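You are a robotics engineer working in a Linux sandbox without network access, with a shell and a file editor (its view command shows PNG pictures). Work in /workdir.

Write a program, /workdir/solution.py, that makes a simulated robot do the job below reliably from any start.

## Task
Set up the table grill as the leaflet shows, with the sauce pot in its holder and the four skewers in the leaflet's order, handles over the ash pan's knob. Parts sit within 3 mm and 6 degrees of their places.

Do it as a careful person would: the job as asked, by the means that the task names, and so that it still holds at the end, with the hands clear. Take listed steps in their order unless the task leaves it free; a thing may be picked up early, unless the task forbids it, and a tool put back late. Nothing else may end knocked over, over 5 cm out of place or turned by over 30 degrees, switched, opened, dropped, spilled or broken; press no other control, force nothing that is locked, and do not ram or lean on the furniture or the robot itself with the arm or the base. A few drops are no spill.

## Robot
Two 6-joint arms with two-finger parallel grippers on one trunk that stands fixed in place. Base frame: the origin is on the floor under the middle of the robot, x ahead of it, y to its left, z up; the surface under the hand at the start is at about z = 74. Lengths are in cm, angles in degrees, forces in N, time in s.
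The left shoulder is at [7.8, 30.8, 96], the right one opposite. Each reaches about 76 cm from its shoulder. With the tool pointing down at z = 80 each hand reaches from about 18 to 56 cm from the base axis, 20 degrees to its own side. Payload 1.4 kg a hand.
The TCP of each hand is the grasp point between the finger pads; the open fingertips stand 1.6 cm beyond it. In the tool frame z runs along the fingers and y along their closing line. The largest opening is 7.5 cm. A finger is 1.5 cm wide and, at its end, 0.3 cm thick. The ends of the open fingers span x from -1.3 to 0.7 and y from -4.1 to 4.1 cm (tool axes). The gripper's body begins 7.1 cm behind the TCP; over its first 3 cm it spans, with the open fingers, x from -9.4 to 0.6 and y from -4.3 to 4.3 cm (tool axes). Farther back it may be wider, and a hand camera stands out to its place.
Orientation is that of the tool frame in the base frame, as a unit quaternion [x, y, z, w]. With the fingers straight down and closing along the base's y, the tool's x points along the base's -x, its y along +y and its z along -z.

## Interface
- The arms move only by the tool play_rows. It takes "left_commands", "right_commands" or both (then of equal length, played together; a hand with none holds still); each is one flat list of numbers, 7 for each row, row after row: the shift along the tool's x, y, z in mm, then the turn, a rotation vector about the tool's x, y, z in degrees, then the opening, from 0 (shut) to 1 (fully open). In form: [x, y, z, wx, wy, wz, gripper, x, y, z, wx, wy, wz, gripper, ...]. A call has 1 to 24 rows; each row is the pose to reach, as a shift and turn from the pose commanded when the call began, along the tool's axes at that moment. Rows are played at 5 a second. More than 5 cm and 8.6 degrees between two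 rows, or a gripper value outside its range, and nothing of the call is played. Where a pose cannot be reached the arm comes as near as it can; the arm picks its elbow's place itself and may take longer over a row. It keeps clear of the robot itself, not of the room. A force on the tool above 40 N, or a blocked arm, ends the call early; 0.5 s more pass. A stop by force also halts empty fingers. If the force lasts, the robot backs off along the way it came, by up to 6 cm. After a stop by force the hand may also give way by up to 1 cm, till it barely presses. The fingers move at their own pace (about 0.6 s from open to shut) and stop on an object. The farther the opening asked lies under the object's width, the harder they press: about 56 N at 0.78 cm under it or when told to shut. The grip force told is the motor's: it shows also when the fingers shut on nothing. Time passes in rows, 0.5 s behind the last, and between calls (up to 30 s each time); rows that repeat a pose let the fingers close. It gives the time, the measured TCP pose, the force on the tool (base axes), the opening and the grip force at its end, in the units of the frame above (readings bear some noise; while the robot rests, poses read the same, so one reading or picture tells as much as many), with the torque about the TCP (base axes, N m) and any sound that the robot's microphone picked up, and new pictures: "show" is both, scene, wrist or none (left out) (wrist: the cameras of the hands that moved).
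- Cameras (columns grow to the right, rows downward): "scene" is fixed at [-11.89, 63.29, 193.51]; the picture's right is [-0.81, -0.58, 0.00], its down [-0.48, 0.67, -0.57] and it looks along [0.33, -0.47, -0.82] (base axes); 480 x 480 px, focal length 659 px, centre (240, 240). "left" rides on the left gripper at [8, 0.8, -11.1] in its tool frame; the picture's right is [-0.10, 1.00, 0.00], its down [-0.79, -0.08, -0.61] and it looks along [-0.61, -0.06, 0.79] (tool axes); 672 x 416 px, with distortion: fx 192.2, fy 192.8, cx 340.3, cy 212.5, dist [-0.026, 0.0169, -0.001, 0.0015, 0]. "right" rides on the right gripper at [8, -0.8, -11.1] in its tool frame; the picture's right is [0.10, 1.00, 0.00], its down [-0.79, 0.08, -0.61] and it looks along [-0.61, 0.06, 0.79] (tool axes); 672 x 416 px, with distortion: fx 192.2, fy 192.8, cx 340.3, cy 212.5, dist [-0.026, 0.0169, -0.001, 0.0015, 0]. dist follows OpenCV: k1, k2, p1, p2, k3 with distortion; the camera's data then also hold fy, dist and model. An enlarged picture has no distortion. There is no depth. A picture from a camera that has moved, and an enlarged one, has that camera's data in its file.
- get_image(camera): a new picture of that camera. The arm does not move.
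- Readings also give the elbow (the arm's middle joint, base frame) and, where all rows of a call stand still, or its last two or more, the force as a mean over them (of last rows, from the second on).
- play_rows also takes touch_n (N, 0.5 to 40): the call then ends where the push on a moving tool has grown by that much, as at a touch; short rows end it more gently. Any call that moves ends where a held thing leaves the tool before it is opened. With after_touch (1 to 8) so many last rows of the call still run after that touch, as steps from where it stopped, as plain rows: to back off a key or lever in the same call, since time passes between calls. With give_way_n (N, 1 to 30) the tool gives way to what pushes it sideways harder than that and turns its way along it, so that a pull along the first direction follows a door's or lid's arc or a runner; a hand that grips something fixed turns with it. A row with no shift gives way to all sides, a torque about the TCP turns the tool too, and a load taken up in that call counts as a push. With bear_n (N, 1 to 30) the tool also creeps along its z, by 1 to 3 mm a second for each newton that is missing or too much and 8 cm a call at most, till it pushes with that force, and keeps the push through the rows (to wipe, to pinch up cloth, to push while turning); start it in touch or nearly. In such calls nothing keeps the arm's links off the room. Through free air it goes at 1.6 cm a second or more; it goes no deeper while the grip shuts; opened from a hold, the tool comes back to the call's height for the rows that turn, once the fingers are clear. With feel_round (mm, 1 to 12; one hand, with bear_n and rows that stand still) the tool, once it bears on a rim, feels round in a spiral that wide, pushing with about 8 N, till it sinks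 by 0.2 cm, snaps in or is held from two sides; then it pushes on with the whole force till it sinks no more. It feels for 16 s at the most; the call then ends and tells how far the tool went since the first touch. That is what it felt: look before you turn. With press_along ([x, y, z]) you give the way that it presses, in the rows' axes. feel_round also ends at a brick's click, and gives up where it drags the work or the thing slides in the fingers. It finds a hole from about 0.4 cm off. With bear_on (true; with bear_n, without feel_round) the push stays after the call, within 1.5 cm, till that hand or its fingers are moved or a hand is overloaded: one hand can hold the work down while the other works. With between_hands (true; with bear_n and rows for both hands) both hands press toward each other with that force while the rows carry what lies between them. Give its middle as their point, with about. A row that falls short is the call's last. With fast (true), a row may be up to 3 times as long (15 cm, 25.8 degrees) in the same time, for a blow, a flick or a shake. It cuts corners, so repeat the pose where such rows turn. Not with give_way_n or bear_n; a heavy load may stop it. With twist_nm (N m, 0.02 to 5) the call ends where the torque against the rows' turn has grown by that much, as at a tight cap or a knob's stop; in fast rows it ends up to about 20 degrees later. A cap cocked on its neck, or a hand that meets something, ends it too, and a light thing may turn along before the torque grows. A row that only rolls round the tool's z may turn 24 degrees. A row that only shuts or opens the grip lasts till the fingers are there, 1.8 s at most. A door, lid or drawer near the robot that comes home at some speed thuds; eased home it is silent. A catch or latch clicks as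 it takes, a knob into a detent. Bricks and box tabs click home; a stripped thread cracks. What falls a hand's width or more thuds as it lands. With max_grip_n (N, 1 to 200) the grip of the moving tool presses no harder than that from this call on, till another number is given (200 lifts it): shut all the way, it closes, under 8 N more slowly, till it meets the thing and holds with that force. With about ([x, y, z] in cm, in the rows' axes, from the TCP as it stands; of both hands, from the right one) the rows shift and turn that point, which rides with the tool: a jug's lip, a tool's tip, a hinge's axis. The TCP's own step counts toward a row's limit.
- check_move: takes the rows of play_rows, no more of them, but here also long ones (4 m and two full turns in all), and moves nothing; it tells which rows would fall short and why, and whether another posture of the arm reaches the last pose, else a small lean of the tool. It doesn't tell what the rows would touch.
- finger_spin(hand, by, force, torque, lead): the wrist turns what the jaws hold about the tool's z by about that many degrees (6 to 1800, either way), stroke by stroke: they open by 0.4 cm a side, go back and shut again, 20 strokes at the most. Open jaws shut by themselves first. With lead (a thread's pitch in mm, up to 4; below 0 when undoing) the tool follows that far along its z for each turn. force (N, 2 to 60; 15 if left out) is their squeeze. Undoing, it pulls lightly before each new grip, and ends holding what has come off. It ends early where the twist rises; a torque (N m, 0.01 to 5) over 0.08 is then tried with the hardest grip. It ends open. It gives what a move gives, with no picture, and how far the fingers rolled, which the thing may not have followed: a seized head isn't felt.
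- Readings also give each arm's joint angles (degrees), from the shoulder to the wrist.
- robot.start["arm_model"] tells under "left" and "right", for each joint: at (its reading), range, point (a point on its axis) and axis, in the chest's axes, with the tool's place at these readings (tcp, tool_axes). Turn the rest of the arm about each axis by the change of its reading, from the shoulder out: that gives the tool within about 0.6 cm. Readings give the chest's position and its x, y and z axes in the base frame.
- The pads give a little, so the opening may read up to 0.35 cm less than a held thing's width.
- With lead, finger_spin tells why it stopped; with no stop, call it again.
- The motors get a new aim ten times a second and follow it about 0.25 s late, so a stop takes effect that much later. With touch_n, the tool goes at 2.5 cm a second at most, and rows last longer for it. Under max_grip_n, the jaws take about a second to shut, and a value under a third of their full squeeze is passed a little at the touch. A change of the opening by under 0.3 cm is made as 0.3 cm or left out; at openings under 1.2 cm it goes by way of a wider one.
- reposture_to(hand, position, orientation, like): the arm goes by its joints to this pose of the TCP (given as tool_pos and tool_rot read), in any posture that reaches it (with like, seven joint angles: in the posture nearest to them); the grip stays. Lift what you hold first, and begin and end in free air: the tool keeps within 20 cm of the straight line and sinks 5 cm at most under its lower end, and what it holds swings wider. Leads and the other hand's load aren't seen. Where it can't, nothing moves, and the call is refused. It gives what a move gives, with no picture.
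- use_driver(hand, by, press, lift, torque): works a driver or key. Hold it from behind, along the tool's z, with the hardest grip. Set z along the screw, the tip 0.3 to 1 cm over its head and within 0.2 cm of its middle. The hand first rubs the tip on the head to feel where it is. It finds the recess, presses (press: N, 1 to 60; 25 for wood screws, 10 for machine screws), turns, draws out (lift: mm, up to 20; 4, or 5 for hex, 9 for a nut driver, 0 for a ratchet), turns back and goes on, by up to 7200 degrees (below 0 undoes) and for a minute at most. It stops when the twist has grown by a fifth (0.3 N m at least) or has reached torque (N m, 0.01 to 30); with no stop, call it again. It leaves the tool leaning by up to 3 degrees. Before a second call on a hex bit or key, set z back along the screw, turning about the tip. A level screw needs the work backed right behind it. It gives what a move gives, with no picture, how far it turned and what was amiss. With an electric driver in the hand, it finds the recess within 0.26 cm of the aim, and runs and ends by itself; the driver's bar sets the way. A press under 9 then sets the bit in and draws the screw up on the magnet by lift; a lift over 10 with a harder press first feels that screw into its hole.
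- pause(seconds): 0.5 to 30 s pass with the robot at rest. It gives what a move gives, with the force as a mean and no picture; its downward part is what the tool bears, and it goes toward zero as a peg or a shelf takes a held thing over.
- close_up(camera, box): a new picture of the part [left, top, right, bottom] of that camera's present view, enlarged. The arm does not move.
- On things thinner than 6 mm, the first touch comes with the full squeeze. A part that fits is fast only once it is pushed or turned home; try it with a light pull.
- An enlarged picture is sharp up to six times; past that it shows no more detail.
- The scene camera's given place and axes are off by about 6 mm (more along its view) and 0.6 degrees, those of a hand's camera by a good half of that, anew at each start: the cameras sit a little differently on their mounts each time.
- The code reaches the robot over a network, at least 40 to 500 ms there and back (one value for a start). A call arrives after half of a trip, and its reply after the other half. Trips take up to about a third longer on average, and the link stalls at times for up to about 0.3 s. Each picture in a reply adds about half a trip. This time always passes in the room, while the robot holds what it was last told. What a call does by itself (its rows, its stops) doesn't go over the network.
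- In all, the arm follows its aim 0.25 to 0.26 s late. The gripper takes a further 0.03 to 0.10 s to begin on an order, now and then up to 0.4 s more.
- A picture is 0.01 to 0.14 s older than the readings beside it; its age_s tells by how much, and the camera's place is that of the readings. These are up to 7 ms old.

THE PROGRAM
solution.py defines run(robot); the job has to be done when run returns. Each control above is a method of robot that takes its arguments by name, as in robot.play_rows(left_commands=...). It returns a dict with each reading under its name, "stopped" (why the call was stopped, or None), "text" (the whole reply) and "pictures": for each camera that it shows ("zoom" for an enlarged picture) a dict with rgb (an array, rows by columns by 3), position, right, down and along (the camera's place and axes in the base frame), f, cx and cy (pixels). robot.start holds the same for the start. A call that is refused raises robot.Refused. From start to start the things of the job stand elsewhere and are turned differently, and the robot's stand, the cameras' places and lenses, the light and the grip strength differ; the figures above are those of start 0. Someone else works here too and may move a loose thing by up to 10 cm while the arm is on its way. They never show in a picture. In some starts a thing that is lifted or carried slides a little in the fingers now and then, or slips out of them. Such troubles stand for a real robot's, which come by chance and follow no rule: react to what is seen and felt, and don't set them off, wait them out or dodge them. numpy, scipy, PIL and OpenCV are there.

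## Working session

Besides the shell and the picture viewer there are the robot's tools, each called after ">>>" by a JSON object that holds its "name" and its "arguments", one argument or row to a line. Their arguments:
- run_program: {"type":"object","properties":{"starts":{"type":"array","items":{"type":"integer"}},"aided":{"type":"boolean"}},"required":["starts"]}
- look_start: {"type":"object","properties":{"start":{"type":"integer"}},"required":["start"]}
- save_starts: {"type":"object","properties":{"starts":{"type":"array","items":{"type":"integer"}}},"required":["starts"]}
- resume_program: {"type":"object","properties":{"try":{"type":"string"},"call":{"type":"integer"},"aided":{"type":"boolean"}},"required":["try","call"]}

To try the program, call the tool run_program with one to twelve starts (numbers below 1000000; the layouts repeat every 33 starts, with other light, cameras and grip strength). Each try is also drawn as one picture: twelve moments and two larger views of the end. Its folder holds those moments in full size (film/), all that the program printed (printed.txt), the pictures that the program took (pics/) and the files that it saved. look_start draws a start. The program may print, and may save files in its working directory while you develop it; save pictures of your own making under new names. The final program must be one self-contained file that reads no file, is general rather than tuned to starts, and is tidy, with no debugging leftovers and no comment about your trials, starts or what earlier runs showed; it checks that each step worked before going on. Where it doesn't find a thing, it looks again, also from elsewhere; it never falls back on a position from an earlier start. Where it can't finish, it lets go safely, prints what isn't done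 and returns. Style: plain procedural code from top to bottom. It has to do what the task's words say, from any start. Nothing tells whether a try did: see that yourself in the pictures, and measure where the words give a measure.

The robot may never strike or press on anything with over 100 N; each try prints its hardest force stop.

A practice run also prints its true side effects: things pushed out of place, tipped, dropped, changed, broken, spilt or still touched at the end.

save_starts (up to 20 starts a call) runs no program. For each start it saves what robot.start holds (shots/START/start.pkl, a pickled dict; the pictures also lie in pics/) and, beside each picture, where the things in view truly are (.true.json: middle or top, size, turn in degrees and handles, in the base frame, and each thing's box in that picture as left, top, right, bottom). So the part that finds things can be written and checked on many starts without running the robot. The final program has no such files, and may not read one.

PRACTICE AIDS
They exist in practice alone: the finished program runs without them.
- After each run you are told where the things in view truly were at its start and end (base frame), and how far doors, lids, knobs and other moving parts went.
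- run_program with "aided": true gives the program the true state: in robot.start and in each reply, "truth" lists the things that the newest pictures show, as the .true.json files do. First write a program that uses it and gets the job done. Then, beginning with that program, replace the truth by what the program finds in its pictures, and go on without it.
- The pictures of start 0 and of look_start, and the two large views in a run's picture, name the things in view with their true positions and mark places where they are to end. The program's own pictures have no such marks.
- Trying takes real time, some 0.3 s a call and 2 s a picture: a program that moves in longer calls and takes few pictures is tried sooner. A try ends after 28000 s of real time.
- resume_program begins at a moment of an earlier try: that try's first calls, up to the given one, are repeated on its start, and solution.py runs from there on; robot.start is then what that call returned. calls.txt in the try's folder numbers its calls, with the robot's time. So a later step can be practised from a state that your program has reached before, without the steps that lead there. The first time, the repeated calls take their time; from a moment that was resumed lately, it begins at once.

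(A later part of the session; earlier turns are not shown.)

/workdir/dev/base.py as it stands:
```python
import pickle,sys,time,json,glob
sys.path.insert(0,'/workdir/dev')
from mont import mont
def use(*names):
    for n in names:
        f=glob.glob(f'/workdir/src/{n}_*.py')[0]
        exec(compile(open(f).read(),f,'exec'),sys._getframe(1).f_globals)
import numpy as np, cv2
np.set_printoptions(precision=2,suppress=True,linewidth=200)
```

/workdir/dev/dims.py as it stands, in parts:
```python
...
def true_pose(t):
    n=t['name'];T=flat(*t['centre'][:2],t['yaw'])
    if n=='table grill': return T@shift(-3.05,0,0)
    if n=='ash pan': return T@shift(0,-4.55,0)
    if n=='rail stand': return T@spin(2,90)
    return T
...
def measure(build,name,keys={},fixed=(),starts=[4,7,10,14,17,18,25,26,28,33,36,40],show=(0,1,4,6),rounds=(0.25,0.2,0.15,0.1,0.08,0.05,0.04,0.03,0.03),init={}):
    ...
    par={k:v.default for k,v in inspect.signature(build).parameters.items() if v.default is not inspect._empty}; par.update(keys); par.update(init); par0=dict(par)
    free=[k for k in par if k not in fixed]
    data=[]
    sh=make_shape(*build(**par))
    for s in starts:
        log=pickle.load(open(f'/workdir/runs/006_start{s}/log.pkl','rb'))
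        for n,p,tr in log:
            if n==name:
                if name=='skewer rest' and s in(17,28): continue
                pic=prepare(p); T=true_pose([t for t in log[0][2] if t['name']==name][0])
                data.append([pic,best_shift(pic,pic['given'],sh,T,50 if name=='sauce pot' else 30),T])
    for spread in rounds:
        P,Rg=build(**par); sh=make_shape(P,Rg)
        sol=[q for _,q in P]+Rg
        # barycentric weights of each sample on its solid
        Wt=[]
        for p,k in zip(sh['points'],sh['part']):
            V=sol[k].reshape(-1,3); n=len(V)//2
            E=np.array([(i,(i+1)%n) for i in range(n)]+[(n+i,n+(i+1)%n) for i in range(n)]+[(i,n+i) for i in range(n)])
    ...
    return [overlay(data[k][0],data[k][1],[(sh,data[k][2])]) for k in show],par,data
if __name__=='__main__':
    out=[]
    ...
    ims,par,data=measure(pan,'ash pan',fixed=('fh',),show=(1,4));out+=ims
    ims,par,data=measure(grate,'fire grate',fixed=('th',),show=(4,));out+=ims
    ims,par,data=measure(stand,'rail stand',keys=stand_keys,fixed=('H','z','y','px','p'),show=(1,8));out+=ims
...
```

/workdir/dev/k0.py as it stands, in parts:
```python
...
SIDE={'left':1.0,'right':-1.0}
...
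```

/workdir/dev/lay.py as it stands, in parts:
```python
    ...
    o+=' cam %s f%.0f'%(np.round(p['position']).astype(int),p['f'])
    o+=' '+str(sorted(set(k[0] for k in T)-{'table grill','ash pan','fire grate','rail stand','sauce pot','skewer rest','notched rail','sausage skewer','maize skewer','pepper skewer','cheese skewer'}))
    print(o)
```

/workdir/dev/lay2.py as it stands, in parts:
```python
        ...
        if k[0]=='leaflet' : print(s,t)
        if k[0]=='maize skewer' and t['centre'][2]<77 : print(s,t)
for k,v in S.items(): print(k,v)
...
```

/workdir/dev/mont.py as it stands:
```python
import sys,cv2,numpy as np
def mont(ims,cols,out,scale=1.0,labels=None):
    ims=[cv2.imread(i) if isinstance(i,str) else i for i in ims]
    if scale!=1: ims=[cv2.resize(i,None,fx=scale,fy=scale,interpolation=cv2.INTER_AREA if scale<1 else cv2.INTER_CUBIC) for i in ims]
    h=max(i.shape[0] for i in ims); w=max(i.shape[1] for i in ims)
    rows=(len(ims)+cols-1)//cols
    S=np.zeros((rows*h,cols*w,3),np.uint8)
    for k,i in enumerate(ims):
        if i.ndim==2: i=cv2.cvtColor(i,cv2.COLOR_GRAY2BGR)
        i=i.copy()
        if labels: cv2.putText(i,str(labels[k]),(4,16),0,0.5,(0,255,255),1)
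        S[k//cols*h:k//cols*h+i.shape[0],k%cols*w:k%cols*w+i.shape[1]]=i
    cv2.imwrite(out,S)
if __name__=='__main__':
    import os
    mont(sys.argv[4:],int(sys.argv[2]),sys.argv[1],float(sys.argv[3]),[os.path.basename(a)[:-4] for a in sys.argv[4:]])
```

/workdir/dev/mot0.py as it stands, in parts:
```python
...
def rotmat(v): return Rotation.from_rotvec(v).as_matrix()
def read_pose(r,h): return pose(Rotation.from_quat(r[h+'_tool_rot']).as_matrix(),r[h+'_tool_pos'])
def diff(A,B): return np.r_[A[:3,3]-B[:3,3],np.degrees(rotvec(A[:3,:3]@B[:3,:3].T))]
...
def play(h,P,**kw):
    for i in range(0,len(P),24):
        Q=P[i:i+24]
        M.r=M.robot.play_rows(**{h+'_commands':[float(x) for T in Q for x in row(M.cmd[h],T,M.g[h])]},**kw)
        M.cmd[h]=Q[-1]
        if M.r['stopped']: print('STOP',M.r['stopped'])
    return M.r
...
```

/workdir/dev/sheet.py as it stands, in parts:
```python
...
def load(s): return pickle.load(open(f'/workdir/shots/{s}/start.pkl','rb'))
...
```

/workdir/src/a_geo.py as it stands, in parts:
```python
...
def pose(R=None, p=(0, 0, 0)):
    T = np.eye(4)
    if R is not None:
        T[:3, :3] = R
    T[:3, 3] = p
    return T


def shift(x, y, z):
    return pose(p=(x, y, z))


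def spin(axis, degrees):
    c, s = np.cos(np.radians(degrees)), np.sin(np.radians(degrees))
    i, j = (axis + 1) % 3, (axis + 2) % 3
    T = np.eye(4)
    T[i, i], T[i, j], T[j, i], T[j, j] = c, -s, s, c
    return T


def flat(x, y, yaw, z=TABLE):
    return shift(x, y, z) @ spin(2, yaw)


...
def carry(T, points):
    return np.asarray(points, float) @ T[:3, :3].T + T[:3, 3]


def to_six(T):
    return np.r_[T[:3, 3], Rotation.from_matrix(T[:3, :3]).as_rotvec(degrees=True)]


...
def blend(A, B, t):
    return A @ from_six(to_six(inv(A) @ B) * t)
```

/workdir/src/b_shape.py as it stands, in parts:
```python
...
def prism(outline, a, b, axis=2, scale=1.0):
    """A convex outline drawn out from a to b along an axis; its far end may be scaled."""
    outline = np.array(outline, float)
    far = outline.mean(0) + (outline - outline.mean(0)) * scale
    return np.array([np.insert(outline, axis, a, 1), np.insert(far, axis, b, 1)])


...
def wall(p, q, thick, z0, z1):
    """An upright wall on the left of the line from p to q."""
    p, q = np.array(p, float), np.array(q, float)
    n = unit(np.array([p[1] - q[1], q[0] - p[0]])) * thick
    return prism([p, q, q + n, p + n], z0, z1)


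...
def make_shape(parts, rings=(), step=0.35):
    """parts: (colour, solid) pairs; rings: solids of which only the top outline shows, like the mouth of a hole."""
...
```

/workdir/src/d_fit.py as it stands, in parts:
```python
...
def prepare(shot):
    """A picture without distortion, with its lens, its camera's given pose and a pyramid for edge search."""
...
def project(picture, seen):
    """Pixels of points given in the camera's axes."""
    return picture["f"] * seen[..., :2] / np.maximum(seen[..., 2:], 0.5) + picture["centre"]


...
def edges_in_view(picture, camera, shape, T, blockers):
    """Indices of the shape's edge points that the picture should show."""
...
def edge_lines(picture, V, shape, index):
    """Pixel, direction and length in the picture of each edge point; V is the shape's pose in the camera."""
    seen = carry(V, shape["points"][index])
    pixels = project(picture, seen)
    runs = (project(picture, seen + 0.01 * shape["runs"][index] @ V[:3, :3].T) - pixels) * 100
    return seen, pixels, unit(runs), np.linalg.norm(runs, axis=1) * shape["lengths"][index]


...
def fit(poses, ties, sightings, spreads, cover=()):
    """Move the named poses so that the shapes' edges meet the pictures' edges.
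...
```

View /workdir/view/a.png

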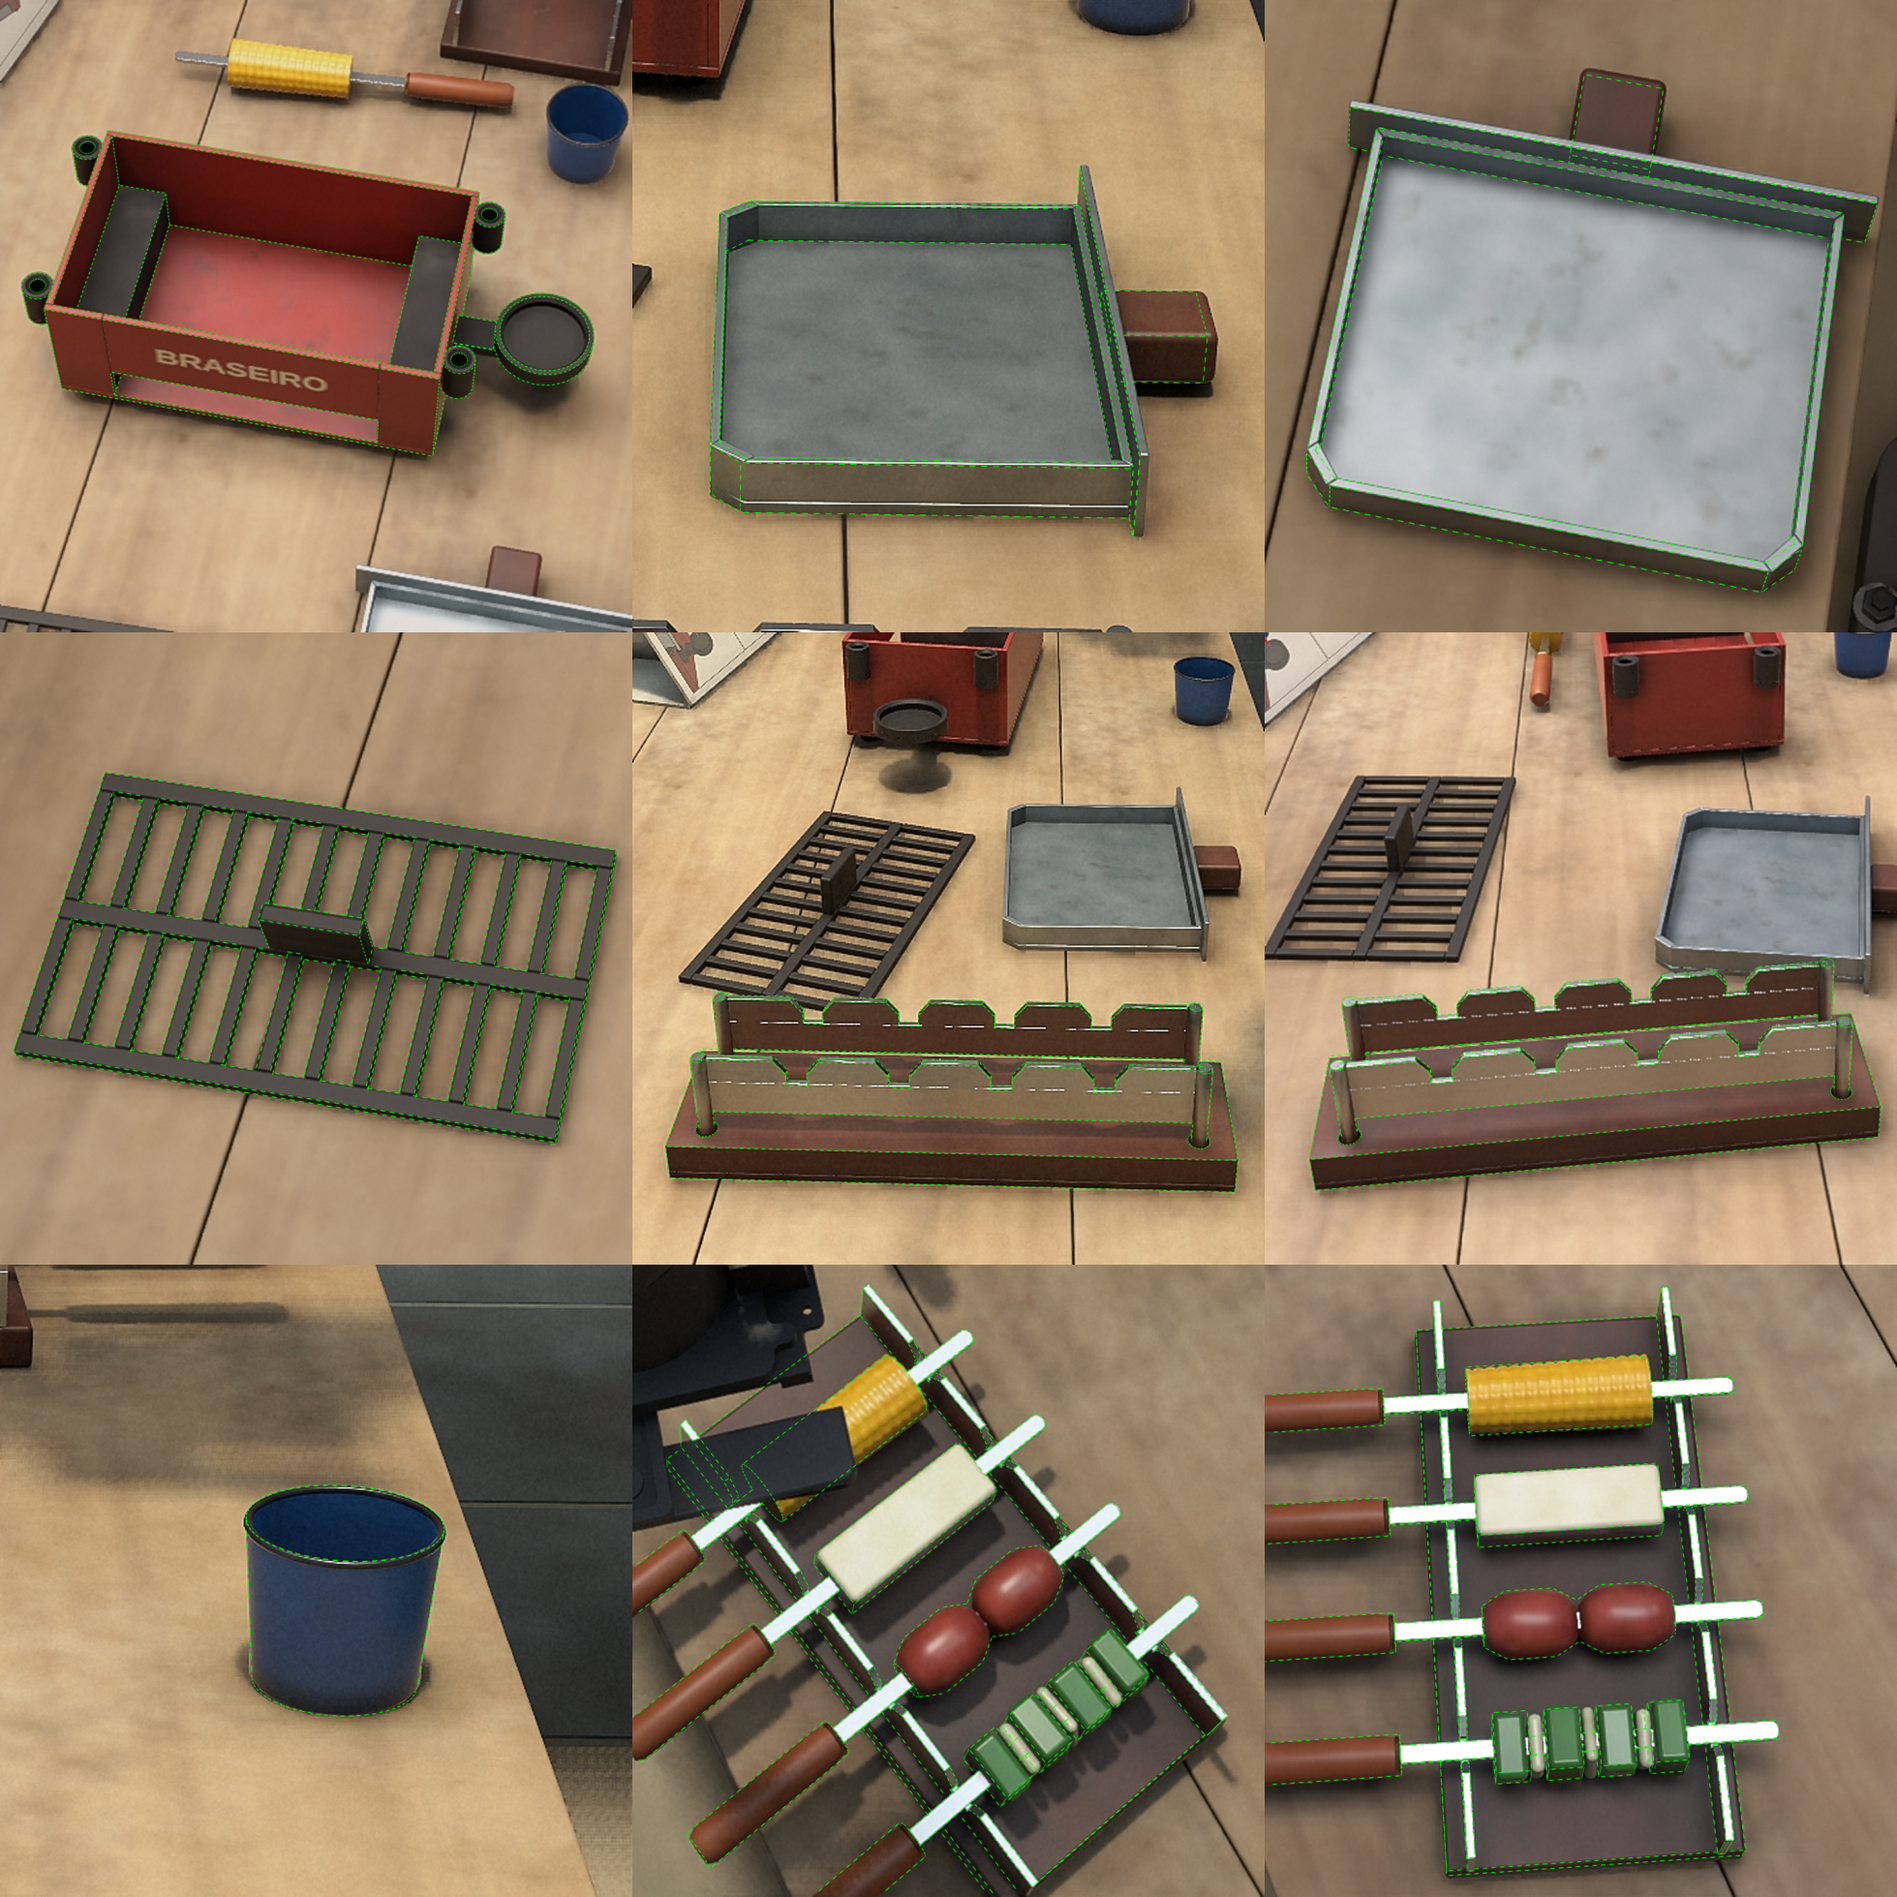

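```bash
cd /workdir; cat > src/c_things.py <<'E'
# ---------------------------------------------------------------- the things of the job, each in its own frame

def grill_shape():
    """Origin on the table under the box; x toward the pot's holder, the slot for the ash pan on the -y side."""
    parts = [("red", box(-11, 11, -6.5, 6.5, 1.04, 1.4)), ("red", box(-11, 11, 6.13, 6.5, 1.4, 9.2)),
             ("red", box(-7.75, 7.75, -6.5, -6.13, 3.88, 9.2)),
             ("black", rod(16, 0, 2.8, 4.6, 5.72, sides=28)), ("black", box(11, 13.4, -0.97, 0.97, 4.2, 5.0))]
    rings = [rod(16, 0, 2.45, 4.6, 5.72, sides=28)]
    for s in (-1, 1):
        parts += [("red", box(s * 10.63, s * 11, -6.13, 6.13, 1.4, 9.2)), ("red", box(s * 7.75, s * 11, -6.5, -6.13, 1.4, 9.2)),
                  ("black", box(s * 7.75, s * 10.63, -6.13, 6.13, 1.4, 4.58))]
        parts += [("black", rod(s * 11.8, y, 0.9, 6.62, 9.17, sides=16)) for y in (-5, 5)]
        rings += [rod(s * 11.8, y, 0.46, 6.62, 9.17, sides=12) for y in (-5, 5)]
    return make_shape(parts, rings)


def pan_shape():
    """Origin at the foot of the front plate's back; the tray runs along +y, the knob along -y."""
    rim = [(-7.55, 0), (7.55, 0), (7.55, 11.3), (6.65, 12.2), (-6.65, 12.2), (-7.55, 11.3)]
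    parts = [("steel", box(-8.4, 8.4, -0.3, 0, 0, 2.8)), ("steel", prism(rim, 0, 0.35)),
             ("brown", box(-1.28, 1.28, -3.1, -0.3, 0.5, 2.3))]
    return make_shape(parts + [("steel", wall(rim[i - 1], rim[i], 0.26, 0.35, 1.78)) for i in range(6)])


def grate_shape():
    parts = [("black", box(-9.65, 9.65, -0.37, 0.37, 0, 0.42)), ("black", box(-1.9, 1.9, -0.36, 0.36, 0.42, 3.2))]
    for s in (-1, 1):
        parts += [("black", box(-10.2, 10.2, s * 5.05, s * 5.8, 0, 0.42)), ("black", box(s * 9.65, s * 10.2, -5.05, 5.05, 0, 0.42))]
    parts += [("black", box(x - 0.28, x + 0.28, -5.05, 5.05, 0, 0.42)) for x in 1.805 * np.arange(-4.5, 5)]
    return make_shape(parts, step=0.6)


def notched_plate(half, foot, top, y):
    """The solids of an upright plate with four notches for skewers."""
    floor = top - 1.45
    solids = [prism([(-half, foot), (half, foot), (half, floor), (-half, floor)], y - 0.15, y + 0.15, 1)]
    for k in range(5):
        a, b = (k - 2.5) * 4.8, (k - 1.5) * 4.8
        outline = [(a + 0.5, floor), (a + 0.5, top - 0.77), (a + 1.09, top)] if k else [(-half, floor), (-half, top)]
        outline += [(b - 1.09, top), (b - 0.5, top - 0.77), (b - 0.5, floor)] if k < 4 else [(half, top), (half, floor)]
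        solids.append(prism(outline, y - 0.15, y + 0.15, 1))
    return [("mirror", solid) for solid in solids]


def rail_shape():
    """Origin midway between the lower ends of its two pins."""
    return make_shape(notched_plate(11.8, 2.82, 5.98, 0) + [("mirror", rod(x, 0, 0.38, 0, 6, sides=12)) for x in (-11.8, 11.8)])


def stand_shape():
    holes = [rod(x, y, 0.52, 0, 2, sides=12) for x in (-11.8, 11.8) for y in (-2.2, 2.2)]
    return make_shape([("brown", box(-13.5, 13.5, -3.4, 3.4, 0, 2))], holes)


def rest_shape():
    return make_shape([("brown", box(-11.38, 11.38, -6, 6, 0, 1.25))]
                      + notched_plate(11.38, 1.25, 4.57, -5) + notched_plate(11.38, 1.25, 4.57, 5))


def pot_shape():
    return make_shape([("blue", rod(0, 0, 2.1, 0, 4.35, scale=2.47 / 2.1, sides=32))])


def skewer_shape(food):
    """Origin in the middle of the food; the blade lies flat and points along +y."""
    parts = [("handle", rod(0, 0, 0.79, -14.5, -7.53, 1, sides=16)), ("mirror", box(-0.33, 0.33, -7.53, 7.6, -0.1, 0.1))]
    if food == "maize":
        parts.append(("yellow", rod(0, 0, 1.5, -3.92, 3.92, 1, sides=16)))
    if food == "cheese":
        parts.append(("cream", box(-1.27, 1.27, -3.88, 3.88, -0.95, 0.95)))
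    if food == "pepper":
        parts += [("green", box(-1.16, 1.16, y - 0.7, y + 0.7, -1.16, 1.16)) for y in 2.07 * np.arange(-1.5, 2)]
    if food == "sausage":
        for y in (-1.96, 1.96):
            parts += [("red", rod(0, 0, 1.34, y - 1, y + 1, 1, sides=16))]
            parts += [("red", rod(0, 0, 1.34, y + s, y + s * 1.96, 1, 0.6, sides=16)) for s in (-1, 1)]
    return make_shape(parts)


FOODS = ("sausage", "maize", "pepper", "cheese")
RAILS = ("first rail", "second rail")
SHAPES = {"grill": grill_shape(), "ash pan": pan_shape(), "grate": grate_shape(), "rail stand": stand_shape(),
          "skewer rest": rest_shape(), "pot": pot_shape(), **{name: rail_shape() for name in RAILS},
          **{food: skewer_shape(food) for food in FOODS}}


E
cat > src/e_arm.py <<'E'
# ---------------------------------------------------------------- the arm's kinematics

LOW = np.array([-148.0, -88, 2, -88, 2, -118])
HIGH = np.array([173.0, 118, 175, 88, 178, 118])
DOWN = spin(1, 180)


def arm_frames(hand, q):
    """The frames of the six joints and of the tool, for joint angles q."""
    s = SIDE[hand]
    steps = [shift(6, 30 * s, 96) @ spin(2, -s * q[0]), shift(2, 0, 0) @ spin(1, q[1]), shift(0, 0, 26.4) @ spin(1, q[2] - 90),
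             shift(24.5, 0, 6) @ spin(1, q[3] - 90), shift(0, 0, -7.4) @ spin(0, s * (q[4] - 90)), spin(2, s * q[5]),
             shift(-4.4, 0, -16.63) @ DOWN]
    frames = [steps[0]]
    for step in steps[1:]:
        frames.append(frames[-1] @ step)
    return frames


def joints_for(hand, T):
    """Joint angles for one or many tool poses; nan where the arm is too short."""
    s, fore = SIDE[hand], np.hypot(24.5, 6)
    R = T[..., :3, :3] @ DOWN[:3, :3]
    wrist = T[..., :3, 3] + R @ [4.4, 0, 16.63] - [6, 30 * s, 96]
    heading = np.arctan2(wrist[..., 1], wrist[..., 0])
    c, n = np.cos(heading)[..., None], np.sin(heading)[..., None]
    ahead, aside = c * R[..., 0, :] + n * R[..., 1, :], c * R[..., 1, :] - n * R[..., 0, :]
    pitch = np.arctan2(ahead[..., 2], R[..., 2, 2])
    x, z = np.hypot(wrist[..., 0], wrist[..., 1]) - 2 + 7.4 * np.sin(pitch), wrist[..., 2] + 7.4 * np.cos(pitch)
    bend = (x * x + z * z - 26.4 ** 2 - fore ** 2) / (2 * 26.4 * fore)
    bend = np.arccos(np.where(np.abs(bend) <= 1, bend, np.nan))
    shoulder = np.arctan2(x, z) - np.arctan2(fore * np.sin(bend), 26.4 + fore * np.cos(bend))
    elbow = bend + np.arctan2(6, 24.5)
    return np.degrees(np.stack([-s * heading, shoulder, elbow, pitch - shoulder - elbow + np.pi,
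                                np.pi / 2 + s * np.arcsin(np.clip(-aside[..., 2], -1, 1)),
                                s * np.arctan2(aside[..., 0], aside[..., 1])], -1))


def joint_room(q):
    """Degrees left to the nearest joint limit; the elbow counts as at its limit when the arm is nearly straight."""
    room = np.minimum(q - np.maximum(LOW, [-90, -40, 20, -88, 2, -118]), HIGH - q)
    return np.nan_to_num(room, nan=-99.0).min(-1)


E
cat > dev/mot1.py <<'E'
from base import *
use('a','b','c','d','e')
def read_pose(r,h): return pose(Rotation.from_quat(r[h+'_tool_rot']).as_matrix(),r[h+'_tool_pos'])
def six(q): return np.delete(np.array(q,float),2)
def row(C,T,g):
    v=to_six(inv(C)@T); return list(v[:3]*10)+list(v[3:])+[g]
def fk(h,q): return arm_frames(h,q)[-1]
def jpath(h,A,B,sp=4.0,sr=7.5):
    qa,qb=joints_for(h,A),joints_for(h,B)
    assert joint_room(qb)>0,qb
    for n in range(1,200):
        P=[fk(h,qa+(qb-qa)*k/n) for k in range(n+1)]
        d=np.array([gap(P[k+1],P[k]) for k in range(n)]).max(0)
        if d[0]<sp and d[1]<sr: return P[1:]
def lpath(A,B,sp=2.0,sr=4):
    d,a=gap(A,B); n=int(max(d/sp,a/sr))+1
    return [blend(A,B,(k+1)/n) for k in range(n)]
class M: pass
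def init(robot):
    M.robot=robot; M.r=robot.start; M.cmd={h:read_pose(robot.start,h) for h in SIDE}; M.g={h:1.0 for h in SIDE}
def play(h,P,**kw):
    for i in range(0,len(P),24):
        Q=P[i:i+24]
        M.r=M.robot.play_rows(**{h+'_commands':[float(x) for T in Q for x in row(M.cmd[h],T,M.g[h])]},**kw)
        M.cmd[h]=Q[-1]
        if M.r['stopped']: print('STOP',M.r['stopped']); M.cmd[h]=read_pose(M.r,h); break
    return M.r
def goto(h,T,**kw): return play(h,jpath(h,M.cmd[h],T),**kw)
def tool(h,p,tilt=0,roll=0,az=None,lean=0):
    if az is None: az=np.degrees(np.arctan2(p[1]-30*SIDE[h],p[0]-6))
    return shift(*p)@spin(2,az)@spin(1,-tilt)@spin(0,lean)@spin(2,roll)@DOWN
NAMES={'table grill':'grill','ash pan':'ash pan','fire grate':'grate','rail stand':'rail stand','skewer rest':'skewer rest','sauce pot':'pot','sausage skewer':'sausage','maize skewer':'maize','pepper skewer':'pepper','cheese skewer':'cheese'}
def true_poses(things):
    out={}
    for t in things:
        n=t['name'];T=flat(*t['centre'][:2],t['yaw'],t['centre'][2]-t['size'][2]/2)
        if n=='table grill': T=T@shift(-3.05,0,0)
        if n=='ash pan': T=T@shift(0,-4.55,0)
        if n=='rail stand': T=T@spin(2,90)
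        if n.endswith('skewer'): T=flat(*t['centre'][:2],t['yaw'],t['centre'][2])@shift(0,3.45,0)
        if n=='notched rail': out[RAILS[RAILS[0] in out]]=T
        elif n in NAMES: out[NAMES[n]]=T
    return out
def start_truth(s):
    T={}
    for c in ['scene','left','right']:
        for t in json.load(open(f'/workdir/shots/{s%33}/pics/000_{c}.true.json'))['things']: T[(t['name'],tuple(t['centre']))]=t
    return true_poses(T.values())
def mount(h):
    s=SIDE[h]; u,_,v=np.linalg.svd(np.c_[[-0.0975*s,0.9952,0],[-0.787,-0.077*s,-0.612],[-0.6093,-0.06*s,0.7907]])
    return pose(u@v,(8,0.8*s,-11.1))
def overlay(pic,cam,items,scale=2,cover=()):
    im=cv2.resize(pic['rgb'][:,:,::-1],None,fx=scale,fy=scale,interpolation=cv2.INTER_CUBIC)
    for sh,T in items:
        i=edges_in_view(pic,cam,sh,T,[x for x in items if x[0] is not sh or x[1] is not T]+list(cover))
        if len(i)==0: continue
        _,px,ru,ln=edge_lines(pic,inv(cam)@T,sh,i)
        for p,r,l in zip(px,ru,ln):
            a,b=((p+0.5+r*s*l*0.25)*scale-0.5 for s in(-1,1))
            cv2.line(im,tuple((a*16).astype(int)),tuple((b*16).astype(int)),(0,255,0),1,cv2.LINE_AA,4)
    return im
E
cat > solution.py <<'E'
import sys; sys.path.insert(0,'/workdir/dev')
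from mot1 import *
def run(robot):
    init(robot); log=[]; fing=[]
    W=true_poses(robot.start['truth']); g=W['grill'][:3,3]
    rng=np.random.default_rng(int(g[0]*100))
    sc=prepare(robot.start['pictures']['scene'])
    for h in SIDE:
        goto(h,tool(h,(30,42*SIDE[h],100)))
    for h in SIDE:
        n=0
        while n<30:
            p=(rng.uniform(25,g[0]+8),g[1]+SIDE[h]*rng.uniform(-5,45),rng.uniform(92,104))
            T=tool(h,p,rng.uniform(-25,45),rng.uniform(-110,110),lean=rng.uniform(-30,30))
            q=joints_for(h,T)
            if joint_room(q)<6: continue
            C=T@mount(h)
            if C[2,3]<93 or max(arm_frames(h,q)[3][0,3],C[0,3])>g[0]+10: continue
            if min(P[2,3] for P in jpath(h,M.cmd[h],T))<90: continue
            v=carry(inv(C),[W[k][:3,3] for k in W]); u=v[:,:2]/v[:,2:]
            ok=(v[:,2]>0)&(np.abs(u[:,0])<1.0)&(u[:,1]>-1)&(u[:,1]<-0.1)
            if not ok[0] and ok.sum()<3: continue
            n+=1
            goto(h,T); r=robot.pause(seconds=0.7)
            c=robot.close_up(camera=h,box=[140,0,540,248])
            log.append((h,{k:v for k,v in r.items() if k!='pictures'},c['pictures']['zoom'],T))
        goto(h,tool(h,(38,g[1]+25*SIDE[h],93)))
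        for o in (1,0.5,0.2,0):
            M.g[h]=o; r=play(h,[M.cmd[h]]*5)
            fing.append((h,r,robot.close_up(camera=h,box=[200,150,480,323])['pictures']['zoom']))
        M.g[h]=1
        for roll in (0,90,-90):
            T=tool(h,(38,g[1]+25*SIDE[h],93),0,roll); goto(h,T); r=robot.pause(seconds=0.5)
            v=carry(inv(sc['given']),T[:3,3]-6*T[:3,2]); u=project(sc,v); w=sc['f']*13/v[2]; u=np.clip(u,w,480-w)
            fing.append((h,r,robot.close_up(camera='scene',box=[int(u[0]-w),int(u[1]-w),int(u[0]+w),int(u[1]+w)])['pictures']['zoom']))
        goto(h,tool(h,(30,42*SIDE[h],100)))
    pickle.dump((log,fing,robot.start['truth']),open('log.pkl','wb'))
E
cd dev; python3 -c "
from mot1 import *
d=pickle.load(open('/workdir/shots/0/start.pkl','rb'))
for h in SIDE:
    q=six(d[h+'_joint angles']); print(gap(fk(h,q),read_pose(d,h)),joints_for(h,read_pose(d,h))-q, to_six(inv(read_pose(d,h)@mount(h))@prepare(d['pictures'][h])['given']))
"
```

```text
(np.float64(0.042476323461238884), np.float64(0.1234149871068229)) [ 0.08 -0.02 -0.04  0.06  0.   -0.04] [ 0.03  0.01 -0.07 -0.01  0.08  0.02]
(np.float64(0.02658611676007194), np.float64(0.11934971484918779)) [-0.07 -0.06  0.01 -0.01 -0.05  0.01] [ 0.02 -0.06  0.05  0.04  0.04  0.  ]
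```

>>> {"name": "run_program", "arguments": {
  "starts": [2,17,25],
  "aided": true
}}

```text
start 2: the program ran to its end; ended at 404 s after 225 calls; force stops 0; side effects: none; picture: runs/007_start2/film.png
truly, at the start (base frame, cm): table grill middle [53.3, -22.7, 78.6], turned 4.0 degrees; ash pan middle [44.7, 9.1, 75.4], turned -75.0 degrees; fire grate middle [70.0, 7.5, 75.6], turned -160.0 degrees; notched rail middle [48.7, 28.9, 77.4], turned -8.0 degrees; notched rail middle [48.0, 24.5, 77.4], turned -8.0 degrees; sausage skewer middle [46.5, -60.6, 77.3], turned -98.0 degrees; maize skewer middle [47.8, -51.1, 77.3], turned -98.0 degrees; pepper skewer middle [45.8, -65.3, 77.3], turned -98.0 degrees; cheese skewer middle [47.1, -55.8, 77.3], turned -98.0 degrees; sauce pot middle [52.3, -38.8, 76.2], turned -128.0 degrees; rail stand middle [48.3, 26.7, 75.0], turned -98.0 degrees; skewer rest middle [50.2, -58.7, 76.3], turned -98.0 degrees
truly, at the end (base frame, cm): table grill middle [53.3, -22.7, 78.6], turned 4.0 degrees; ash pan middle [44.7, 9.1, 75.4], turned -75.0 degrees; fire grate middle [70.0, 7.5, 75.6], turned -160.0 degrees; notched rail middle [48.7, 28.9, 77.4], turned -8.0 degrees; notched rail middle [48.0, 24.5, 77.4], turned -8.0 degrees; sausage skewer middle [46.5, -60.6, 77.3], turned -98.0 degrees; maize skewer middle [47.8, -51.1, 77.3], turned -98.0 degrees; pepper skewer middle [45.8, -65.3, 77.3], turned -98.0 degrees; cheese skewer middle [47.1, -55.8, 77.3], turned -98.0 degrees; sauce pot middle [52.3, -38.8, 76.2], turned -128.0 degrees; rail stand middle [48.3, 26.7, 75.0], turned -98.0 degrees; skewer rest middle [50.2, -58.7, 76.3], turned -98.0 degrees

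start 17: the program ran to its end; ended at 328 s after 223 calls; force stops 0; side effects: none; picture: runs/007_start17/film.png
truly, at the start (base frame, cm): table grill middle [52.6, -1.9, 78.6], turned -179.0 degrees; ash pan middle [38.8, 17.6, 75.4], turned 1.0 degrees; fire grate middle [62.6, 24.2, 75.6], turned 3.0 degrees; notched rail middle [46.6, 42.8, 77.4], turned 13.0 degrees; notched rail middle [47.6, 38.5, 77.4], turned 13.0 degrees; sausage skewer middle [40.6, -39.9, 77.3], turned -90.0 degrees; maize skewer middle [55.6, -22.0, 75.4], turned -85.0 degrees; pepper skewer middle [40.6, -44.7, 77.3], turned -90.0 degrees; cheese skewer middle [40.6, -35.1, 77.3], turned -90.0 degrees; sauce pot middle [39.7, -19.6, 76.2], turned -114.0 degrees; rail stand middle [47.1, 40.6, 75.0], turned -77.0 degrees; skewer rest middle [44.1, -37.5, 76.3], turned -90.0 degrees
truly, at the end (base frame, cm): table grill middle [52.6, -1.9, 78.6], turned -179.0 degrees; ash pan middle [38.8, 17.6, 75.4], turned 1.0 degrees; fire grate middle [62.6, 24.2, 75.6], turned 3.0 degrees; notched rail middle [46.6, 42.8, 77.4], turned 13.0 degrees; notched rail middle [47.6, 38.5, 77.4], turned 13.0 degrees; sausage skewer middle [40.6, -39.9, 77.3], turned -90.0 degrees; maize skewer middle [55.6, -22.0, 75.4], turned -85.0 degrees; pepper skewer middle [40.6, -44.7, 77.3], turned -90.0 degrees; cheese skewer middle [40.6, -35.1, 77.3], turned -90.0 degrees; sauce pot middle [39.7, -19.6, 76.2], turned -114.0 degrees; skewer rest middle [44.1, -37.5, 76.3], turned -90.0 degrees; rail stand middle [47.1, 40.6, 75.0], turned -77.0 degrees

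start 25: the program ran to its end; ended at 360 s after 225 calls; force stops 0; side effects: none; picture: runs/007_start25/film.png
truly, at the start (base frame, cm): table grill middle [50.0, -8.1, 78.6], turned -90.0 degrees; ash pan middle [38.1, 23.8, 75.4], turned -90.0 degrees; fire grate middle [63.4, 21.0, 75.6], turned -57.0 degrees; notched rail middle [48.0, 40.0, 77.4], turned 0.0 degrees; notched rail middle [48.0, 35.6, 77.4], turned 0.0 degrees; sausage skewer middle [45.5, -40.7, 77.3], turned -90.0 degrees; maize skewer middle [45.5, -31.1, 77.3], turned -90.0 degrees; pepper skewer middle [45.5, -45.5, 77.3], turned -90.0 degrees; cheese skewer middle [45.5, -35.9, 77.3], turned -90.0 degrees; sauce pot middle [32.7, -14.9, 76.2], turned 158.0 degrees; rail stand middle [48.0, 37.8, 75.0], turned -90.0 degrees; skewer rest middle [49.0, -38.3, 76.3], turned -90.0 degrees
truly, at the end (base frame, cm): table grill middle [50.0, -8.1, 78.6], turned -90.0 degrees; ash pan middle [38.1, 23.8, 75.4], turned -90.0 degrees; fire grate middle [63.4, 21.0, 75.6], turned -57.0 degrees; notched rail middle [48.0, 40.0, 77.4], turned 0.0 degrees; notched rail middle [48.0, 35.6, 77.4], turned 0.0 degrees; sausage skewer middle [45.5, -40.7, 77.3], turned -90.0 degrees; maize skewer middle [45.5, -31.1, 77.3], turned -90.0 degrees; pepper skewer middle [45.5, -45.5, 77.3], turned -90.0 degrees; cheese skewer middle [45.5, -35.9, 77.3], turned -90.0 degrees; sauce pot middle [32.7, -14.9, 76.2], turned 158.0 degrees; rail stand middle [48.0, 37.8, 75.0], turned -90.0 degrees; skewer rest middle [49.0, -38.3, 76.3], turned -90.0 degrees
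```

```bash
cd /workdir; cat >> src/d_fit.py <<'E'
def edge_maps(picture, level):
    """For eight directions of an edge, how much of such an edge lies at or near each pixel."""
    if ("maps", level) not in picture:
        tone, stride = picture["tones"][level], 2 ** level
        gx, gy = (cv2.Sobel(tone, cv2.CV_32F, a, b)[::stride, ::stride] * stride / 4 for a, b in ((1, 0), (0, 1)))
        light = tone[::stride, ::stride].mean(2) + 25
        maps = []
        for angle in np.arange(8) * np.pi / 8:
            c, s = np.float32(np.cos(angle)), np.float32(np.sin(angle))
            g = np.maximum(np.linalg.norm(gy * c - gx * s, axis=2) - np.linalg.norm(gx * c + gy * s, axis=2), 0) / light
            g = g ** 2 / (g ** 2 + 0.15 ** 2)
            maps.append(g - 0.5 * cv2.GaussianBlur(g, (0, 0), 4))
        picture["maps", level] = np.pad(maps, ((0, 0), (1, 1), (1, 1)))
    return picture["maps", level]


def edge_scores(picture, level, seen, runs):
    """The edge maps' values under points in the camera's axes, which run in the given directions."""
    maps = edge_maps(picture, level)
    pixels = project(picture, seen)
    along = runs[..., :2] * seen[..., 2:] - seen[..., :2] * runs[..., 2:]
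    bins = np.rint(np.arctan2(along[..., 1], along[..., 0]) * 8 / np.pi).astype(int) % 8
    cells = np.clip(np.rint(pixels / 2 ** level + 1), 0, np.array(maps.shape[:0:-1]) - 1).astype(int)
    return maps[bins, cells[..., 1], cells[..., 0]]


E
cat > dev/cal.py <<'E'
from mot1 import *
def align(pic,cam,items,R=8):
    P=[];D=[];Ln=[]
    for sh,T in items:
        i=edges_in_view(pic,cam,sh,T,[x for x in items if x[0] is not sh or x[1] is not T])
        if len(i)==0: continue
        V=inv(cam)@T; se,px,ru,ln=edge_lines(pic,V,sh,i); P.append(se); D.append(sh['runs'][i]@V[:3,:3].T); Ln.append(ln*(0.3 if sh is SHAPES['grate'] else 1))
    P,D,Ln=map(np.concatenate,(P,D,Ln))
    k=np.random.default_rng(0).choice(len(P),300,p=Ln/Ln.sum()); P,D=P[k],D[k]
    a=np.arange(-R,R+.1,0.7); rv=np.stack(np.meshgrid(a,a,np.arange(-R,R+.1,1.5)),-1).reshape(-1,3)
    Rm=Rotation.from_rotvec(rv,degrees=True).as_matrix()
    s=edge_scores(pic,2,P@Rm,D@Rm).mean(1)
    out=[]
    for k in np.argsort(-s)[:300]:
        if all(np.linalg.norm(rv[k]-rv[j])>2.5 for j in out): out.append(k)
        if len(out)==3: break
    return [cam@pose(Rm[k]) for k in out]
if __name__=='__main__':
  ims=[];res={}
  for s in (2,17,25):
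    log,fing,tr=pickle.load(open(f'/workdir/runs/007_start{s}/log.pkl','rb')); W=true_poses(tr)
    items=[(SHAPES[k],T) for k,T in W.items()]
    res[s]=[]
    for h,r,p,Tc in log:
        pic=prepare(p); best=None
        for c0 in align(pic,pic['given'],items):
            ties=[(None,k,T,[.04,.04,.03,.05,.05,.3] if k!='pot' else [.04]*6) for k,T in W.items()]+[(None,'c',pic['given'],[2,2,2,6,6,6])]
            ps,sh,dbt=fit({**W,'c':c0},ties,[(pic,'c',k,SHAPES[k]) for k in W],[.8,.6,.5,.4,.3,.2,.15,.1,.07,.05],[(SHAPES[k],k) for k in W])
            sc=sum(a*b for a,b in sh.values())/sum(b for a,b in sh.values())
            if best is None or sc>best[0]: best=(sc,ps,dbt)
            if sc>0.6: break
        sc,ps,dbt=best
        Tt=ps['c']@inv(mount(h)); Tr=read_pose(r,h)
        res[s].append((h,six(r[h+'_joint angles']),Tr,ps['c'],sc,dbt['c'],Tc,pic['given'],r[h+'_force']))
        if s==2: print(h[0],'%.2f'%sc,six(r[h+'_joint angles']).astype(int),'tcp',Tt[:3,3]-Tr[:3,3],'rot',to_six(Tt@inv(Tr))[3:],'sd %.2f %.2f'%(dbt['c'][:3].max(),dbt['c'][3:].max()))
        if len(res[s]) in (1,40): ims.append(overlay(pic,ps['c'],[(SHAPES[k],ps[k]) for k in W],1))
  pickle.dump(res,open('/workdir/dev/cal.pkl','wb'))
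  mont(ims,3,'/workdir/view/a.png',0.9)
E
cd dev; time python3 cal.py | awk 'NR%2==1'
```

```text
l 0.54 [31 37 66 68 98 63] tcp [-0.29 -0.18  0.08] rot [-0.25  1.23  1.26] sd 0.08 0.11
l 0.73 [ 46  33  73  33 102  54] tcp [-0.31  0.48 -0.35] rot [-0.03  1.66  0.18] sd 0.06 0.07
l 0.65 [ 37   2 113  34  64 -91] tcp [-0.31  0.47 -0.06] rot [-0.14  1.32  0.51] sd 0.06 0.08
l 0.68 [ 29  13 106  21  85 -25] tcp [-0.48  0.35 -0.18] rot [-1.13  1.29  0.01] sd 0.05 0.06
l 0.64 [  4  13  99  36  62 -37] tcp [-0.47  0.09  0.1 ] rot [-1.24  1.06  0.53] sd 0.04 0.05
l 0.56 [20 15 97 48 75 12] tcp [-0.39  0.22  0.21] rot [-0.72  1.09  1.14] sd 0.05 0.06
l 0.55 [ 25  11 119  18  50  44] tcp [-0.37  0.35  0.4 ] rot [0.03 1.47 0.09] sd 0.07 0.08
l 0.67 [46 56 37 47 74 80] tcp [-0.02  0.69 -0.25] rot [0.63 1.77 0.28] sd 0.06 0.07
l 0.66 [ 36  -4 102  62  95 -64] tcp [-0.51  0.18  0.  ] rot [-0.86  0.86  0.83] sd 0.07 0.08
l 0.67 [ 70  13  95  32 107 -90] tcp [-0.14  0.49 -0.8 ] rot [0.17 0.98 0.19] sd 0.09 0.08
l 0.65 [ 56 -10 107  47  87 -61] tcp [-0.54  0.53 -0.12] rot [0.18 1.15 0.42] sd 0.10 0.11
l 0.56 [ 39  -9 131  24  87 -77] tcp [-0.21  0.34 -0.39] rot [-0.64  0.79  0.8 ] sd 0.07 0.08
l 0.59 [ 77  52  47  55 123 -51] tcp [-0.01  0.75 -0.93] rot [0.34 1.17 0.28] sd 0.08 0.09
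l 0.64 [ 33 -19 133  26 100  -1] tcp [-0.58  0.13 -0.06] rot [-0.68  1.11  0.56] sd 0.06 0.07
l 0.62 [ 47  20  87  42  79 -66] tcp [-0.42  0.58 -0.24] rot [0.06 1.26 0.47] sd 0.07 0.09
r 0.69 [-25  32  59  74  98  11] tcp [-0.32  0.17 -0.21] rot [-0.06  0.54  0.8 ] sd 0.12 0.17
r 0.64 [-54 -11 129  40  45  33] tcp [-0.3   0.58 -0.06] rot [-0.61 -0.14  0.86] sd 0.08 0.11
r 0.67 [  5 -28 147  21  84 -58] tcp [-0.31 -0.36  0.06] rot [-1.66 -0.41  0.1 ] sd 0.07 0.08
r 0.69 [-48  30  75  61 104  30] tcp [ 0.02  0.61 -0.25] rot [0.45 0.59 1.24] sd 0.08 0.17
r 0.58 [ 20 -23 126  47 110 -11] tcp [-0.47 -0.11  0.01] rot [-1.19 -0.29  0.5 ] sd 0.06 0.07
r 0.75 [ 13   7  99  53  99 101] tcp [-0.05  0.66 -0.06] rot [-1.1  -1.25  0.97] sd 0.09 0.12
r 0.73 [ 29  28  65  78 121  -7] tcp [-0.5  -0.02  0.11] rot [-1.21 -0.36  0.74] sd 0.07 0.09
r 0.70 [-23  40  44  65 109   1] tcp [-0.33  0.32 -0.31] rot [-0.15  0.62  0.76] sd 0.12 0.21
r 0.68 [-45  15 105  34  59 -58] tcp [-0.51 -0.02 -0.5 ] rot [-0.86  0.68  0.64] sd 0.04 0.06
r 0.68 [ 23   0 125  19 122 102] tcp [0.05 0.51 0.12] rot [-1.21 -0.59  0.75] sd 0.06 0.08
r 0.75 [ 12 -23 119  52  83 -67] tcp [-0.22 -0.42  0.13] rot [-1.93 -0.86  0.16] sd 0.07 0.07
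r 0.72 [-32   7 106  32  52   7] tcp [-0.35  0.17 -0.18] rot [-0.85  0.24  0.3 ] sd 0.05 0.08
r 0.79 [ -7   0 100  66  76  90] tcp [-0.14  0.56  0.  ] rot [-1.   -1.32  1.1 ] sd 0.10 0.14
r 0.72 [ -2  -8 119  29  88 -63] tcp [-0.4  -0.39  0.14] rot [-1.53  0.1   0.16] sd 0.07 0.09
r 0.73 [-29  17  93  58  59  53] tcp [-0.27  0.41  0.  ] rot [-0.89 -0.67  0.95] sd 0.07 0.10
real	0m55.330s
user	1m20.035s
sys	0m3.499s
```

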